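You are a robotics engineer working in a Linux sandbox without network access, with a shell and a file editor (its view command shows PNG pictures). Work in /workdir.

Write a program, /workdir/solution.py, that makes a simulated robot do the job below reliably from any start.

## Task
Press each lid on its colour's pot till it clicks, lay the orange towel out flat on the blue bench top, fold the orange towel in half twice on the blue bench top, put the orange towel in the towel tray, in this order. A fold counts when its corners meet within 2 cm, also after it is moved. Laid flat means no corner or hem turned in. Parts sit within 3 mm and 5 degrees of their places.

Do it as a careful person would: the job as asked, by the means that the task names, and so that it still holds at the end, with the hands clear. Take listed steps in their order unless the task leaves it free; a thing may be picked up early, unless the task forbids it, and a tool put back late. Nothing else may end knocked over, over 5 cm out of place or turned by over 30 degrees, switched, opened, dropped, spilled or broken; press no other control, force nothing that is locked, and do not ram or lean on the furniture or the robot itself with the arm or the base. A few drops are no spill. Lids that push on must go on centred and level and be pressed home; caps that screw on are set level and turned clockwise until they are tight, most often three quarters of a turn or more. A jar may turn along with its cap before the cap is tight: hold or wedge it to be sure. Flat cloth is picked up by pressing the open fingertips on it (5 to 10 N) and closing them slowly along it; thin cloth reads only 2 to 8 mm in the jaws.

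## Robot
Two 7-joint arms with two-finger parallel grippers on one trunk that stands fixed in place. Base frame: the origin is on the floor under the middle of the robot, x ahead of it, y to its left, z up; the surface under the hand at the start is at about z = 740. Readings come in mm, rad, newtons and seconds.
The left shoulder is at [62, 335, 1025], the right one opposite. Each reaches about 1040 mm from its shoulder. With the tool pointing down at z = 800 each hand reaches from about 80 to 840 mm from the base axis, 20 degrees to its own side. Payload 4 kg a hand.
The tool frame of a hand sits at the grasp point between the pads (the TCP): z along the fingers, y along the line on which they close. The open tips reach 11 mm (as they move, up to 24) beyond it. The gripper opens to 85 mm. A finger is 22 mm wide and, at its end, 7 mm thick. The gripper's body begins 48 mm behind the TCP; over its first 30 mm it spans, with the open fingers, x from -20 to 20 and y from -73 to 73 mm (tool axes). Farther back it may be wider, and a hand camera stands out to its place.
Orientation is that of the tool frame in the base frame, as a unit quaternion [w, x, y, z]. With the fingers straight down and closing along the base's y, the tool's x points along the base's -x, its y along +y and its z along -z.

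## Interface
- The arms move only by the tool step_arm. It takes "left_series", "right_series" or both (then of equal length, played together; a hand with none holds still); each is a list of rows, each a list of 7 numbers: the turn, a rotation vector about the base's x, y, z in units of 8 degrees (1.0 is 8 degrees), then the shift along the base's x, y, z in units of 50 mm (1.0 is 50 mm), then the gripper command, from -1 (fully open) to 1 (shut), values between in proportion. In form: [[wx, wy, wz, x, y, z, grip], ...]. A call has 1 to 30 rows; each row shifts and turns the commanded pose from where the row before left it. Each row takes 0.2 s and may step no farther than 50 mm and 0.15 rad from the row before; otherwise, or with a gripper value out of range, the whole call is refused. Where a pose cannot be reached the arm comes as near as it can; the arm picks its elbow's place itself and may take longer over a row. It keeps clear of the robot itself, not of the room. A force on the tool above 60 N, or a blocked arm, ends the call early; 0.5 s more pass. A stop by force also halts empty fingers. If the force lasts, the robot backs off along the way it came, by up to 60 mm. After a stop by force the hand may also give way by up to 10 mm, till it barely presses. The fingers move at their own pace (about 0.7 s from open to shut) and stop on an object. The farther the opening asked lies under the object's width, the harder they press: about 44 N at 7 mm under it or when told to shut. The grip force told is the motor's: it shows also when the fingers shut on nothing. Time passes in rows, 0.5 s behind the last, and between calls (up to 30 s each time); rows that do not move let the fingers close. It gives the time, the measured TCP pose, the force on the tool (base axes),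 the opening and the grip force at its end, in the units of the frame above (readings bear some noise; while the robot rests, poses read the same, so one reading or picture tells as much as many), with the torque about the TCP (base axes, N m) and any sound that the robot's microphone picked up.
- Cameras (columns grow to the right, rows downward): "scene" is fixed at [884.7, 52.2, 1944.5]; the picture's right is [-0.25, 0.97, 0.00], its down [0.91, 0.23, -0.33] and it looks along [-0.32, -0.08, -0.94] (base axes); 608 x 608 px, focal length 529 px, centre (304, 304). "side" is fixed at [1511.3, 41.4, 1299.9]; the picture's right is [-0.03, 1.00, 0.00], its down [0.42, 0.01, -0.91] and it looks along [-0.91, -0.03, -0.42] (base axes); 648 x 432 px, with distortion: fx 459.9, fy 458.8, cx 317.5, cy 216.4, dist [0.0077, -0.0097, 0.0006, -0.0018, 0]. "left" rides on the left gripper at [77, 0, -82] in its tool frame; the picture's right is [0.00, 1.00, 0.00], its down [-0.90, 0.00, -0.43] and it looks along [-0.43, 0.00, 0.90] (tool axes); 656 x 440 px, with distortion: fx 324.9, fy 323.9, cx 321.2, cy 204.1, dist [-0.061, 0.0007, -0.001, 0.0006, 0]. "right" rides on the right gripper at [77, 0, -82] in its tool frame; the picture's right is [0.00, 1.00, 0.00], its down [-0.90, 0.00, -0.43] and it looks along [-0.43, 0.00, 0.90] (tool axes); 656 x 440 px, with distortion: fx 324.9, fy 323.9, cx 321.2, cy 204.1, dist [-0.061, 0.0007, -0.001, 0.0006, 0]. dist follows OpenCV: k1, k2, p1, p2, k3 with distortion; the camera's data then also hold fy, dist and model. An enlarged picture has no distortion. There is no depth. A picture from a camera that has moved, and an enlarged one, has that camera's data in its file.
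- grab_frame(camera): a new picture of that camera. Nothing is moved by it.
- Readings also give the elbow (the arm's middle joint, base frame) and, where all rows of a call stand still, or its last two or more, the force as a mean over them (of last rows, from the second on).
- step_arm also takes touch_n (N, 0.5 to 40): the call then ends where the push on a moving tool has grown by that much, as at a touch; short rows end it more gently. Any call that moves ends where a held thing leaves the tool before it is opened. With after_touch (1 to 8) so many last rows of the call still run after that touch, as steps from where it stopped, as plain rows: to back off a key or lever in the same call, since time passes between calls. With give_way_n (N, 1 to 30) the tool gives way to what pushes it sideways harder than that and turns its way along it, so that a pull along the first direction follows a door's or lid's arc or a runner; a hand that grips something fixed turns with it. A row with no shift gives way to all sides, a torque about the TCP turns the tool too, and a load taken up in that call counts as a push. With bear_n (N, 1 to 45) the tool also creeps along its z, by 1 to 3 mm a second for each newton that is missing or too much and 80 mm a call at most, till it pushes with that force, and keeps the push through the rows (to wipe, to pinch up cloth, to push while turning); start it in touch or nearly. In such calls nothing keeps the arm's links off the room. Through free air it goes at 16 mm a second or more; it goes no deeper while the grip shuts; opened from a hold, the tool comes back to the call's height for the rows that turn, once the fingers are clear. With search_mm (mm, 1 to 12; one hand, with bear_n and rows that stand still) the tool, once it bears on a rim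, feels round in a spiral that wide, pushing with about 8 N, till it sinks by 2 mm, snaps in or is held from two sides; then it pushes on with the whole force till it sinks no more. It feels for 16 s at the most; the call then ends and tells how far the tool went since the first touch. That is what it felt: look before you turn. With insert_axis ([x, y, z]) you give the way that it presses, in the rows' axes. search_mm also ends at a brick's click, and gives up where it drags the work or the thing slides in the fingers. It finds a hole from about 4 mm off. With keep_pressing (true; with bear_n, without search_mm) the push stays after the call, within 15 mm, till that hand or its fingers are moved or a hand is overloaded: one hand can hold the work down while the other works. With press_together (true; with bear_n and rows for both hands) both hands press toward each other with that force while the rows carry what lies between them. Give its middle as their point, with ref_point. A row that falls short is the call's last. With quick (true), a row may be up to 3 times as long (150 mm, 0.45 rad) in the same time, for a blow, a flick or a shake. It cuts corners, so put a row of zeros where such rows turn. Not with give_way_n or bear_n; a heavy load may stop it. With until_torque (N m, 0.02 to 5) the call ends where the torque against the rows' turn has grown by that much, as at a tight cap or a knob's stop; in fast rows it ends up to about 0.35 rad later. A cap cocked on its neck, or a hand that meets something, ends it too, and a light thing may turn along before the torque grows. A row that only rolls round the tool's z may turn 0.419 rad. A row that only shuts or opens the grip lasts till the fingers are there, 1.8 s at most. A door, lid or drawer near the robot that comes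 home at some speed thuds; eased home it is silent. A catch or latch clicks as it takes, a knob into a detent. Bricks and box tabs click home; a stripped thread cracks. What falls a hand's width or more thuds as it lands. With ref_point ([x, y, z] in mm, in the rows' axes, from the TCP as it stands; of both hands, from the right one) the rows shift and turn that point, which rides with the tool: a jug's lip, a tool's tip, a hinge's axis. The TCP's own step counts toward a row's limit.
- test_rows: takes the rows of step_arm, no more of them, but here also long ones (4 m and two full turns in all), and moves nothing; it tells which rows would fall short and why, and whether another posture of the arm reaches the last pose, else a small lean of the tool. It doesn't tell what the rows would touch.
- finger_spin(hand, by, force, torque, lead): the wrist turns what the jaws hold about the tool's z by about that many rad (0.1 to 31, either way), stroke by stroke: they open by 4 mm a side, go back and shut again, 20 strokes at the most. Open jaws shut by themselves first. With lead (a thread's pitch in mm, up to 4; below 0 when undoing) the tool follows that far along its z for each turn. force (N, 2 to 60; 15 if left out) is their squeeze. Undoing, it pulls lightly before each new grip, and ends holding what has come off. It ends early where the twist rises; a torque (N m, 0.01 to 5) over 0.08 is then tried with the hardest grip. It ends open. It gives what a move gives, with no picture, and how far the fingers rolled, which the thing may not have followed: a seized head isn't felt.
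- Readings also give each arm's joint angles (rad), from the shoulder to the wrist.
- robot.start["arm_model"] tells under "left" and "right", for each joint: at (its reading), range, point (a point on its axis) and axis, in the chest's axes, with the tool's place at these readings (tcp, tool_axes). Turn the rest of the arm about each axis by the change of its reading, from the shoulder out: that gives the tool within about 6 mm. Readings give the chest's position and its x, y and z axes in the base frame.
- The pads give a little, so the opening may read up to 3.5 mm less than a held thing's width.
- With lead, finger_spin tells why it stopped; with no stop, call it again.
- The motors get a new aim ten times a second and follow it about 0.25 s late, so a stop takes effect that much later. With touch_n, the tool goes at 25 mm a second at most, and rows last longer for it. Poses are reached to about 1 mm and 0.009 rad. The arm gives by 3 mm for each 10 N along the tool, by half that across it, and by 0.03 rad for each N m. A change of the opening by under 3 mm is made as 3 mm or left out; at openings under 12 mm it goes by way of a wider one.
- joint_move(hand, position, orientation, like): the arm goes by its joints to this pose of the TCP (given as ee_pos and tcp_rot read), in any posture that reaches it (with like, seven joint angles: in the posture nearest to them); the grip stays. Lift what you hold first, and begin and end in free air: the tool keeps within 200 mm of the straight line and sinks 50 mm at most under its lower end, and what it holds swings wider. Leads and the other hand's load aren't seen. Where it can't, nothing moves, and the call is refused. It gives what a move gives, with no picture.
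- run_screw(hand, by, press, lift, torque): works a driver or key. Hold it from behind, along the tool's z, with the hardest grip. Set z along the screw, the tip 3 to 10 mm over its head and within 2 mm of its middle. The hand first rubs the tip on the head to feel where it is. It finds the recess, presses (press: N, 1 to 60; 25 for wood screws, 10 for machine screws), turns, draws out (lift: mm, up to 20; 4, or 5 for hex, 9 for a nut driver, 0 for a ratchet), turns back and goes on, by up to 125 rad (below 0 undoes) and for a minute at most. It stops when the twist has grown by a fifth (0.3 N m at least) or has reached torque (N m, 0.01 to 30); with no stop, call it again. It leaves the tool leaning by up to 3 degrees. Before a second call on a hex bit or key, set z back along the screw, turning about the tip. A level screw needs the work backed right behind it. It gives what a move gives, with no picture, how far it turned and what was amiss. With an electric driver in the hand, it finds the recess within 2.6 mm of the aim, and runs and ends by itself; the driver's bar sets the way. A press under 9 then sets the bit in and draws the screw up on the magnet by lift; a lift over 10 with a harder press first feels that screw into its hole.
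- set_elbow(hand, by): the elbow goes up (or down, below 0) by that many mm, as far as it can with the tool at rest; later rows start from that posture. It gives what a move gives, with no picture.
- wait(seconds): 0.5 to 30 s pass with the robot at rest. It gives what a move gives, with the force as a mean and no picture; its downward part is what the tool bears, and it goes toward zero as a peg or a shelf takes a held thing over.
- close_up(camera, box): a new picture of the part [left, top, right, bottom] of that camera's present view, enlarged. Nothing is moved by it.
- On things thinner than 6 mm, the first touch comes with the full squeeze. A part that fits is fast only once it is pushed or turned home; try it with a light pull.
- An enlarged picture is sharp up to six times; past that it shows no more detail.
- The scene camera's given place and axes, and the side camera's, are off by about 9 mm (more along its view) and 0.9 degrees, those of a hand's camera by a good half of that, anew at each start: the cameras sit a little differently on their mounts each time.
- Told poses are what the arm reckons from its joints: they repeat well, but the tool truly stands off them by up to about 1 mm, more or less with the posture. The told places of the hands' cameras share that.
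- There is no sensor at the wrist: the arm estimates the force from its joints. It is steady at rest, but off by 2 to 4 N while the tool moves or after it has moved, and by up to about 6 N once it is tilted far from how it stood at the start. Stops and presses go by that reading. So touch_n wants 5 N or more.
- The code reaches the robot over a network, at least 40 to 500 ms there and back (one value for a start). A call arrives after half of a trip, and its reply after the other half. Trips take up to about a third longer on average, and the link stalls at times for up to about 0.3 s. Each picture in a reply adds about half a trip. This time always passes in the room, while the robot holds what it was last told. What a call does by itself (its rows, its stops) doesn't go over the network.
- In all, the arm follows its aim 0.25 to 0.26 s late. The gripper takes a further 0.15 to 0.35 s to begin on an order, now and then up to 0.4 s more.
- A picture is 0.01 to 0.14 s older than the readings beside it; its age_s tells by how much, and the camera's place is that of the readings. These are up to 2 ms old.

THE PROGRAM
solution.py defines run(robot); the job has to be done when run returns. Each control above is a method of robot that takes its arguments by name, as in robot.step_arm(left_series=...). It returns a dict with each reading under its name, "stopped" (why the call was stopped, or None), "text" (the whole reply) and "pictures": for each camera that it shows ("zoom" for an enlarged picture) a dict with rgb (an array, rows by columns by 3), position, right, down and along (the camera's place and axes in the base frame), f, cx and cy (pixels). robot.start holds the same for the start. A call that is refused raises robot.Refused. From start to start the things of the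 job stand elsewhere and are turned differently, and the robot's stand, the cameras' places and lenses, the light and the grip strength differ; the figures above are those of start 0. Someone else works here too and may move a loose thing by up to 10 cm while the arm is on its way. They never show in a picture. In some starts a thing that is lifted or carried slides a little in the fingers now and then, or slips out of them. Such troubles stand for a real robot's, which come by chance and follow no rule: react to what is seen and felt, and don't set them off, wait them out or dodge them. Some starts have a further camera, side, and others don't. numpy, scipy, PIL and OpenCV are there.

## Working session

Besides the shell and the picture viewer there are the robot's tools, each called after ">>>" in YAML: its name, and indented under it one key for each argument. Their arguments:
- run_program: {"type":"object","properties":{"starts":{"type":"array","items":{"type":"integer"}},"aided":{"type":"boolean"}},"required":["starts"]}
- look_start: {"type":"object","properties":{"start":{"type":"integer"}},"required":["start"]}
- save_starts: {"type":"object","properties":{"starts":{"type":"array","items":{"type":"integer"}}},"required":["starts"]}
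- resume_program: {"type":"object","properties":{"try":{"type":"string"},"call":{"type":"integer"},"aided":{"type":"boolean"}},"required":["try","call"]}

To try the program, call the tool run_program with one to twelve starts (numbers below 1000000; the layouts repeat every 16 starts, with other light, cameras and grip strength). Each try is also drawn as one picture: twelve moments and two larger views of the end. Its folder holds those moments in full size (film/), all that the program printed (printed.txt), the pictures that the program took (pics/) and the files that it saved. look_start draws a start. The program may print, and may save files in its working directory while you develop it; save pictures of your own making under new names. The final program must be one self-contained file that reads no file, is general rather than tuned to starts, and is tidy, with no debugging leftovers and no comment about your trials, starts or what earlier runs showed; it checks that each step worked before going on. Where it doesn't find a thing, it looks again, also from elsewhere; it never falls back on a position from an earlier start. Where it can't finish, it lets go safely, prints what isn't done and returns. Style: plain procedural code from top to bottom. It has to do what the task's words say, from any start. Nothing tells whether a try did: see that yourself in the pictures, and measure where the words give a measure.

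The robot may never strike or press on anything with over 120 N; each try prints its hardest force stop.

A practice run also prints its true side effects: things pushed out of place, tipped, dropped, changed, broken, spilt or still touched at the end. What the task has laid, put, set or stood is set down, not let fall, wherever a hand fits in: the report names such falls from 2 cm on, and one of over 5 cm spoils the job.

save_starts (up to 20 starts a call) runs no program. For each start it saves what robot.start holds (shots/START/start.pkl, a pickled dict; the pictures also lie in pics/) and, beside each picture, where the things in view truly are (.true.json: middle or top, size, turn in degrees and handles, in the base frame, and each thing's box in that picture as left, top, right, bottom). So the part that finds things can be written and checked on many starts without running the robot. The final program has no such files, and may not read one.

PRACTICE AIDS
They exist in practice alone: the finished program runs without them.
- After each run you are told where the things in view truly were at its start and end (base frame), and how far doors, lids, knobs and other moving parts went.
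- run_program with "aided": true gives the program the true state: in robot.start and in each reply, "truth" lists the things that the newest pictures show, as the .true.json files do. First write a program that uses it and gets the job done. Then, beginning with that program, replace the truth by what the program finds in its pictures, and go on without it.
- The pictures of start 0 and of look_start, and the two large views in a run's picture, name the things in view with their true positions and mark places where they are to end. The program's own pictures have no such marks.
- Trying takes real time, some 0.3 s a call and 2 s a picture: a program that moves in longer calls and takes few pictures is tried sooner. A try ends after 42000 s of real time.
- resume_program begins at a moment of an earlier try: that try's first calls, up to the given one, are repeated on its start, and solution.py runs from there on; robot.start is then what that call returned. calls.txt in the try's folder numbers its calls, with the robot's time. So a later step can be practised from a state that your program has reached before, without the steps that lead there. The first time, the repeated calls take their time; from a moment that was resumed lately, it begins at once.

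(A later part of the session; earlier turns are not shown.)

>>> run_program:
  starts: [112,113,114,115,116,117,120,122,124,125,126,127]
  aided: true

```text
start 112: the program ran to its end; ended at 788 s after 373 calls; force stops 0; side effects: none; picture: runs/080_start112/film.png
truly, at the start (base frame, mm): red pot lid middle [600.0, -494.0, 746.0], turned -144.0 degrees; yellow pot lid middle [489.0, -548.0, 746.0], turned -126.0 degrees; green pot lid middle [332.0, -488.0, 746.0], turned 11.0 degrees; purple pot lid middle [434.0, -651.0, 746.0], turned 5.0 degrees; orange towel middle [563.0, -28.0, 757.0], its own corners [[536.0, -58.0, 741.0], [634.0, -135.0, 743.0], [642.0, -43.0, 741.0], [527.0, 131.0, 741.0]], 31% lying open; blue bench top top [680.0, -100.0, 740.0], turned -90.0 degrees; tray top [636.0, 304.0, 744.0], turned -97.0 degrees; towel tray middle [636.0, 304.0, 757.0], turned -97.0 degrees
truly, at the end (base frame, mm): red pot lid middle [406.0, -400.0, 783.0], turned -138.0 degrees; yellow pot lid middle [482.0, -400.0, 783.0], turned -108.0 degrees; green pot lid middle [558.0, -400.0, 783.0], turned 52.0 degrees; purple pot lid middle [634.0, -400.0, 783.0], turned 39.0 degrees; orange towel middle [502.0, -78.0, 750.0], its own corners [[624.0, -101.0, 744.0], [442.0, -133.0, 741.0], [375.0, -137.0, 751.0], [390.0, -140.0, 755.0]], 29% lying open; blue bench top top [680.0, -100.0, 740.0], turned -90.0 degrees; tray top [636.0, 304.0, 744.0], turned -97.0 degrees; towel tray middle [636.0, 304.0, 757.0], turned -97.0 degrees
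Stopped, as the towel could not be laid out flat in time. Not done: spreading and folding the towel and putting it in the tray

start 113: the program ran to its end; ended at 763 s after 390 calls; force stops 0; side effects: none; picture: runs/080_start113/film.png
truly, at the start (base frame, mm): red pot lid middle [498.0, -451.0, 746.0], turned -143.0 degrees; yellow pot lid middle [761.0, -437.0, 746.0], turned 164.0 degrees; green pot lid middle [372.0, -310.0, 746.0], turned 126.0 degrees; purple pot lid middle [460.0, -354.0, 746.0], turned -104.0 degrees; orange towel middle [543.0, 25.0, 758.0], its own corners [[528.0, -24.0, 741.0], [603.0, -65.0, 762.0], [643.0, 60.0, 741.0], [446.0, 154.0, 741.0]], 26% lying open; blue bench top top [680.0, 50.0, 740.0], turned -90.0 degrees; tray top [537.0, 434.0, 744.0], turned -109.0 degrees; towel tray middle [537.0, 434.0, 757.0], turned -109.0 degrees
truly, at the end (base frame, mm): red pot lid middle [406.0, -250.0, 783.0], turned -115.0 degrees; yellow pot lid middle [482.0, -250.0, 783.0], turned -176.0 degrees; green pot lid middle [558.0, -250.0, 783.0], turned 130.0 degrees; purple pot lid middle [634.0, -250.0, 783.0], turned -93.0 degrees; orange towel middle [555.0, -157.0, 762.0], its own corners [[544.0, -140.0, 748.0], [469.0, -64.0, 741.0], [583.0, -141.0, 743.0], [532.0, -117.0, 756.0]], 16% lying open; blue bench top top [680.0, 50.0, 740.0], turned -90.0 degrees; tray top [537.0, 434.0, 744.0], turned -109.0 degrees; towel tray middle [537.0, 434.0, 757.0], turned -109.0 degrees
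Stopped, as the towel could not be laid out flat in time. Not done: spreading and folding the towel and putting it in the tray

start 114: the program ran to its end; ended at 946 s after 501 calls; force stops 0; side effects: none; picture: runs/080_start114/film.png
truly, at the start (base frame, mm): red pot lid middle [431.0, -436.0, 746.0], turned 5.0 degrees; yellow pot lid middle [819.0, -180.0, 746.0], turned 13.0 degrees; green pot lid middle [610.0, -366.0, 746.0], turned -86.0 degrees; purple pot lid middle [599.0, -488.0, 746.0], turned 81.0 degrees; orange towel middle [607.0, 52.0, 758.0], its own corners [[592.0, 24.0, 741.0], [704.0, -25.0, 754.0], [681.0, 61.0, 744.0], [508.0, 205.0, 741.0]], 30% lying open; blue bench top top [680.0, 50.0, 740.0], turned -90.0 degrees; tray top [601.0, 435.0, 744.0], turned -78.0 degrees; towel tray middle [601.0, 435.0, 757.0], turned -78.0 degrees
truly, at the end (base frame, mm): red pot lid middle [406.0, -250.0, 783.0], turned 36.0 degrees; yellow pot lid middle [482.0, -250.0, 783.0], turned 13.0 degrees; green pot lid middle [558.0, -250.0, 783.0], turned -71.0 degrees; purple pot lid middle [634.0, -250.0, 783.0], turned 106.0 degrees; orange towel middle [456.0, 24.0, 743.0], its own corners [[347.0, 167.0, 749.0], [358.0, -117.0, 764.0], [365.0, -118.0, 758.0], [349.0, 166.0, 742.0]], 50% lying open; blue bench top top [680.0, 50.0, 740.0], turned -90.0 degrees; tray top [601.0, 435.0, 744.0], turned -78.0 degrees; towel tray middle [601.0, 435.0, 757.0], turned -78.0 degrees
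Stopped, as the towel could not be laid out flat in time. Not done: spreading and folding the towel and putting it in the tray

start 115: the program ran to its end; ended at 780 s after 350 calls; force stops 0; side effects: none; picture: runs/080_start115/film.png
truly, at the start (base frame, mm): red pot lid middle [631.0, -177.0, 746.0], turned 45.0 degrees; yellow pot lid middle [507.0, -486.0, 746.0], turned -10.0 degrees; green pot lid middle [360.0, -393.0, 746.0], turned 75.0 degrees; purple pot lid middle [351.0, -485.0, 746.0], turned -122.0 degrees; orange towel middle [548.0, 20.0, 758.0], its own corners [[542.0, 2.0, 741.0], [555.0, -84.0, 748.0], [647.0, -23.0, 767.0], [589.0, 148.0, 741.0]], 25% lying open; blue bench top top [580.0, 50.0, 740.0], turned -90.0 degrees; tray top [439.0, 381.0, 744.0], turned -79.0 degrees; towel tray middle [439.0, 381.0, 757.0], turned -79.0 degrees
truly, at the end (base frame, mm): red pot lid middle [306.0, -250.0, 783.0], turned 50.0 degrees; yellow pot lid middle [382.0, -250.0, 783.0], turned 24.0 degrees; green pot lid middle [458.0, -250.0, 783.0], turned 98.0 degrees; purple pot lid middle [534.0, -250.0, 783.0], turned -84.0 degrees; orange towel middle [505.0, 9.0, 748.0], its own corners [[370.0, -50.0, 741.0], [362.0, -45.0, 741.0], [444.0, -83.0, 745.0], [593.0, -32.0, 766.0]], 30% lying open; blue bench top top [580.0, 50.0, 740.0], turned -90.0 degrees; tray top [439.0, 381.0, 744.0], turned -79.0 degrees; towel tray middle [439.0, 381.0, 757.0], turned -79.0 degrees
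Stopped, as the towel could not be laid out flat in time. Not done: spreading and folding the towel and putting it in the tray

start 116: the program ran to its end; ended at 847 s after 386 calls; force stops 0; side effects: none; picture: runs/080_start116/film.png
truly, at the start (base frame, mm): red pot lid middle [694.0, -304.0, 746.0], turned -39.0 degrees; yellow pot lid middle [335.0, -465.0, 746.0], turned -63.0 degrees; green pot lid middle [338.0, -373.0, 746.0], turned -167.0 degrees; purple pot lid middle [452.0, -411.0, 746.0], turned 47.0 degrees; orange towel middle [583.0, -15.0, 757.0], its own corners [[570.0, -38.0, 741.0], [593.0, -122.0, 756.0], [676.0, -27.0, 741.0], [590.0, 126.0, 741.0]], 28% lying open; blue bench top top [630.0, 0.0, 740.0], turned -90.0 degrees; tray top [594.0, 427.0, 744.0], turned -110.0 degrees; towel tray middle [594.0, 427.0, 757.0], turned -110.0 degrees
truly, at the end (base frame, mm): red pot lid middle [356.0, -300.0, 783.0], turned -40.0 degrees; yellow pot lid middle [432.0, -300.0, 783.0], turned -19.0 degrees; green pot lid middle [508.0, -300.0, 783.0], turned -153.0 degrees; purple pot lid middle [584.0, -300.0, 783.0], turned 62.0 degrees; orange towel middle [524.0, -6.0, 742.0], its own corners [[706.0, 138.0, 741.0], [746.0, -142.0, 741.0], [310.0, -154.0, 742.0], [309.0, 137.0, 749.0]], 98% lying open; blue bench top top [630.0, 0.0, 740.0], turned -90.0 degrees; tray top [594.0, 427.0, 744.0], turned -110.0 degrees; towel tray middle [594.0, 427.0, 757.0], turned -110.0 degrees
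Stopped, as the towel could not be laid out flat in time. Not done: spreading and folding the towel and putting it in the tray

start 117: the program ran to its end; ended at 409 s after 239 calls; force stops 0; side effects: cu towel on the floor; picture: runs/080_start117/film.png
truly, at the start (base frame, mm): red pot lid middle [565.0, -431.0, 746.0], turned -174.0 degrees; yellow pot lid middle [342.0, -514.0, 746.0], turned -98.0 degrees; green pot lid middle [631.0, -531.0, 746.0], turned -125.0 degrees; purple pot lid middle [438.0, -500.0, 746.0], turned -137.0 degrees; orange towel middle [502.0, -14.0, 757.0], its own corners [[492.0, -43.0, 741.0], [533.0, -120.0, 751.0], [621.0, -6.0, 741.0], [462.0, 133.0, 741.0]], 28% lying open; blue bench top top [630.0, -50.0, 740.0], turned -90.0 degrees; tray top [523.0, 333.0, 744.0], turned -70.0 degrees; towel tray middle [523.0, 333.0, 757.0], turned -70.0 degrees
truly, at the end (base frame, mm): red pot lid middle [356.0, -350.0, 783.0], turned -167.0 degrees; yellow pot lid middle [432.0, -350.0, 783.0], turned -68.0 degrees; green pot lid middle [508.0, -350.0, 783.0], turned -108.0 degrees; purple pot lid middle [584.0, -350.0, 783.0], turned -115.0 degrees; orange towel middle [309.0, -16.0, 13.0], its own corners [[279.0, 198.0, 4.0], [379.0, -33.0, 17.0], [272.0, -237.0, 1.0], [299.0, -30.0, 12.0]], 27% lying open; blue bench top top [630.0, -50.0, 740.0], turned -90.0 degrees; tray top [523.0, 333.0, 744.0], turned -70.0 degrees; towel tray middle [523.0, 333.0, 757.0], turned -70.0 degrees
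Stopped, as the towel was not found. Not done: spreading and folding the towel and putting it in the tray

start 120: the program ran to its end; ended at 965 s after 478 calls; force stops 0; side effects: none; picture: runs/080_start120/film.png
truly, at the start (base frame, mm): red pot lid middle [741.0, -435.0, 746.0], turned 127.0 degrees; yellow pot lid middle [644.0, -541.0, 746.0], turned 89.0 degrees; green pot lid middle [291.0, -541.0, 746.0], turned 87.0 degrees; purple pot lid middle [446.0, -523.0, 746.0], turned 172.0 degrees; orange towel middle [520.0, -44.0, 757.0], its own corners [[506.0, -64.0, 741.0], [517.0, -148.0, 755.0], [611.0, -63.0, 741.0], [531.0, 110.0, 741.0]], 26% lying open; blue bench top top [580.0, -100.0, 740.0], turned -90.0 degrees; tray top [529.0, 254.0, 744.0], turned -66.0 degrees; towel tray middle [529.0, 254.0, 757.0], turned -66.0 degrees
truly, at the end (base frame, mm): red pot lid middle [306.0, -400.0, 783.0], turned 120.0 degrees; yellow pot lid middle [382.0, -400.0, 783.0], turned 92.0 degrees; green pot lid middle [458.0, -400.0, 783.0], turned 119.0 degrees; purple pot lid middle [534.0, -400.0, 783.0], turned -169.0 degrees; orange towel middle [452.0, -114.0, 744.0], its own corners [[341.0, 27.0, 743.0], [362.0, -248.0, 763.0], [360.0, -251.0, 741.0], [342.0, 22.0, 741.0]], 48% lying open; blue bench top top [580.0, -100.0, 740.0], turned -90.0 degrees; tray top [529.0, 254.0, 744.0], turned -66.0 degrees; towel tray middle [529.0, 254.0, 757.0], turned -66.0 degrees
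Stopped, as the towel could not be laid out flat in time. Not done: spreading and folding the towel and putting it in the tray

start 122: the program ran to its end; ended at 727 s after 355 calls; force stops 0; side effects: none; picture: runs/080_start122/film.png
truly, at the start (base frame, mm): red pot lid middle [668.0, -519.0, 746.0], turned -130.0 degrees; yellow pot lid middle [880.0, -292.0, 746.0], turned 36.0 degrees; green pot lid middle [554.0, -595.0, 746.0], turned -128.0 degrees; purple pot lid middle [539.0, -485.0, 746.0], turned 51.0 degrees; orange towel middle [585.0, -89.0, 757.0], its own corners [[602.0, -108.0, 741.0], [659.0, -170.0, 758.0], [666.0, -44.0, 741.0], [489.0, 5.0, 741.0]], 28% lying open; blue bench top top [730.0, -50.0, 740.0], turned -90.0 degrees; tray top [673.0, 253.0, 744.0], turned -90.0 degrees; towel tray middle [673.0, 253.0, 757.0], turned -90.0 degrees
truly, at the end (base frame, mm): red pot lid middle [456.0, -350.0, 783.0], turned -117.0 degrees; yellow pot lid middle [532.0, -350.0, 783.0], turned 28.0 degrees; green pot lid middle [608.0, -350.0, 783.0], turned -101.0 degrees; purple pot lid middle [684.0, -350.0, 783.0], turned 67.0 degrees; orange towel middle [684.0, 263.0, 749.0], its own corners [[592.0, 196.0, 756.0], [588.0, 176.0, 747.0], [607.0, 162.0, 761.0], [593.0, 208.0, 748.0]], 27% lying open; blue bench top top [730.0, -50.0, 740.0], turned -90.0 degrees; tray top [673.0, 253.0, 744.0], turned -90.0 degrees
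The lids are on, and the towel lies folded in the tray.

start 124: the program ran to its end; ended at 529 s after 295 calls; force stops 0; side effects: none; picture: runs/080_start124/film.png
truly, at the start (base frame, mm): red pot lid middle [489.0, -456.0, 746.0], turned -20.0 degrees; yellow pot lid middle [777.0, -409.0, 746.0], turned 74.0 degrees; green pot lid middle [696.0, -499.0, 746.0], turned 34.0 degrees; purple pot lid middle [593.0, -612.0, 746.0], turned -123.0 degrees; orange towel middle [624.0, -56.0, 758.0], its own corners [[622.0, -83.0, 741.0], [691.0, -140.0, 758.0], [723.0, -34.0, 741.0], [560.0, 68.0, 741.0]], 24% lying open; blue bench top top [730.0, -50.0, 740.0], turned -90.0 degrees; tray top [666.0, 261.0, 744.0], turned -96.0 degrees; towel tray middle [666.0, 261.0, 757.0], turned -96.0 degrees
truly, at the end (base frame, mm): red pot lid middle [456.0, -350.0, 783.0], turned -5.0 degrees; yellow pot lid middle [532.0, -350.0, 783.0], turned 78.0 degrees; green pot lid middle [608.0, -350.0, 783.0], turned 46.0 degrees; purple pot lid middle [684.0, -350.0, 783.0], turned -97.0 degrees; orange towel middle [697.0, 267.0, 750.0], its own corners [[599.0, 192.0, 751.0], [608.0, 181.0, 748.0], [604.0, 187.0, 745.0], [598.0, 192.0, 754.0]], 25% lying open; blue bench top top [730.0, -50.0, 740.0], turned -90.0 degrees; tray top [666.0, 261.0, 744.0], turned -96.0 degrees
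The lids are on, and the towel lies folded in the tray.

start 125: the program ran to its end; ended at 807 s after 414 calls; force stops 0; side effects: none; picture: runs/080_start125/film.png
truly, at the start (base frame, mm): red pot lid middle [519.0, -576.0, 746.0], turned -148.0 degrees; yellow pot lid middle [845.0, -486.0, 746.0], turned 39.0 degrees; green pot lid middle [459.0, -674.0, 746.0], turned 31.0 degrees; purple pot lid middle [602.0, -605.0, 746.0], turned -131.0 degrees; orange towel middle [627.0, -103.0, 758.0], its own corners [[620.0, -126.0, 741.0], [646.0, -210.0, 767.0], [718.0, -147.0, 741.0], [619.0, 33.0, 741.0]], 27% lying open; blue bench top top [730.0, -150.0, 740.0], turned -90.0 degrees; tray top [572.0, 151.0, 744.0], turned -86.0 degrees; towel tray middle [572.0, 151.0, 757.0], turned -86.0 degrees
truly, at the end (base frame, mm): red pot lid middle [456.0, -450.0, 783.0], turned -140.0 degrees; yellow pot lid middle [532.0, -450.0, 783.0], turned 49.0 degrees; green pot lid middle [608.0, -450.0, 783.0], turned 60.0 degrees; purple pot lid middle [684.0, -450.0, 783.0], turned -114.0 degrees; orange towel middle [561.0, -370.0, 761.0], its own corners [[544.0, -459.0, 790.0], [498.0, -301.0, 751.0], [494.0, -330.0, 741.0], [534.0, -421.0, 788.0]], 14% lying open; blue bench top top [730.0, -150.0, 740.0], turned -90.0 degrees; tray top [572.0, 151.0, 744.0], turned -86.0 degrees
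Stopped, as the towel could not be laid out flat in time. Not done: spreading and folding the towel and putting it in the tray

start 126: the program ran to its end; ended at 774 s after 382 calls; force stops 0; side effects: none; picture: runs/080_start126/film.png
truly, at the start (base frame, mm): red pot lid middle [565.0, -521.0, 746.0], turned -173.0 degrees; yellow pot lid middle [398.0, -493.0, 746.0], turned -15.0 degrees; green pot lid middle [356.0, -614.0, 746.0], turned 155.0 degrees; purple pot lid middle [646.0, -571.0, 746.0], turned 146.0 degrees; orange towel middle [525.0, -91.0, 759.0], its own corners [[505.0, -131.0, 741.0], [623.0, -162.0, 741.0], [588.0, -89.0, 741.0], [483.0, 75.0, 741.0]], 29% lying open; blue bench top top [630.0, -100.0, 740.0], turned -90.0 degrees; tray top [574.0, 279.0, 744.0], turned -103.0 degrees; towel tray middle [574.0, 279.0, 757.0], turned -103.0 degrees
truly, at the end (base frame, mm): red pot lid middle [356.0, -400.0, 783.0], turned -166.0 degrees; yellow pot lid middle [432.0, -400.0, 783.0], turned 2.0 degrees; green pot lid middle [508.0, -400.0, 783.0], turned -169.0 degrees; purple pot lid middle [584.0, -400.0, 783.0], turned 163.0 degrees; orange towel middle [598.0, -119.0, 747.0], its own corners [[448.0, -128.0, 743.0], [614.0, -295.0, 741.0], [472.0, -123.0, 745.0], [607.0, 114.0, 744.0]], 52% lying open; blue bench top top [630.0, -100.0, 740.0], turned -90.0 degrees; tray top [574.0, 279.0, 744.0], turned -103.0 degrees; towel tray middle [574.0, 279.0, 757.0], turned -103.0 degrees
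Stopped, as the towel could not be laid out flat in time. Not done: spreading and folding the towel and putting it in the tray

start 127: the program ran to its end; ended at 253 s after 181 calls; force stops 0; side effects: none; picture: runs/080_start127/film.png
truly, at the start (base frame, mm): red pot lid middle [550.0, -444.0, 746.0], turned 176.0 degrees; yellow pot lid middle [780.0, -360.0, 746.0], turned -9.0 degrees; green pot lid middle [621.0, -565.0, 746.0], turned 50.0 degrees; purple pot lid middle [449.0, -507.0, 746.0], turned -26.0 degrees; orange towel middle [552.0, -63.0, 760.0], its own corners [[544.0, -91.0, 741.0], [605.0, -151.0, 746.0], [630.0, -51.0, 741.0], [457.0, 72.0, 741.0]], 28% lying open; blue bench top top [680.0, -50.0, 740.0], turned -90.0 degrees; tray top [598.0, 358.0, 744.0], turned -63.0 degrees; towel tray middle [598.0, 358.0, 757.0], turned -63.0 degrees
truly, at the end (base frame, mm): red pot lid middle [406.0, -350.0, 783.0], turned -173.0 degrees; yellow pot lid middle [441.0, -349.0, 775.0], turned -93.0 degrees; green pot lid middle [621.0, -565.0, 746.0], turned 50.0 degrees; purple pot lid middle [449.0, -507.0, 746.0], turned -26.0 degrees; orange towel middle [552.0, -63.0, 760.0], its own corners [[544.0, -91.0, 741.0], [605.0, -151.0, 746.0], [630.0, -51.0, 741.0], [457.0, 72.0, 741.0]], 28% lying open; blue bench top top [680.0, -50.0, 740.0], turned -90.0 degrees; tray top [598.0, 358.0, 744.0], turned -63.0 degrees; towel tray middle [598.0, 358.0, 757.0], turned -63.0 degrees
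Stopped, as the yellow lid was not found. Not done: pressing all lids on; spreading and folding the towel and putting it in the tray
```

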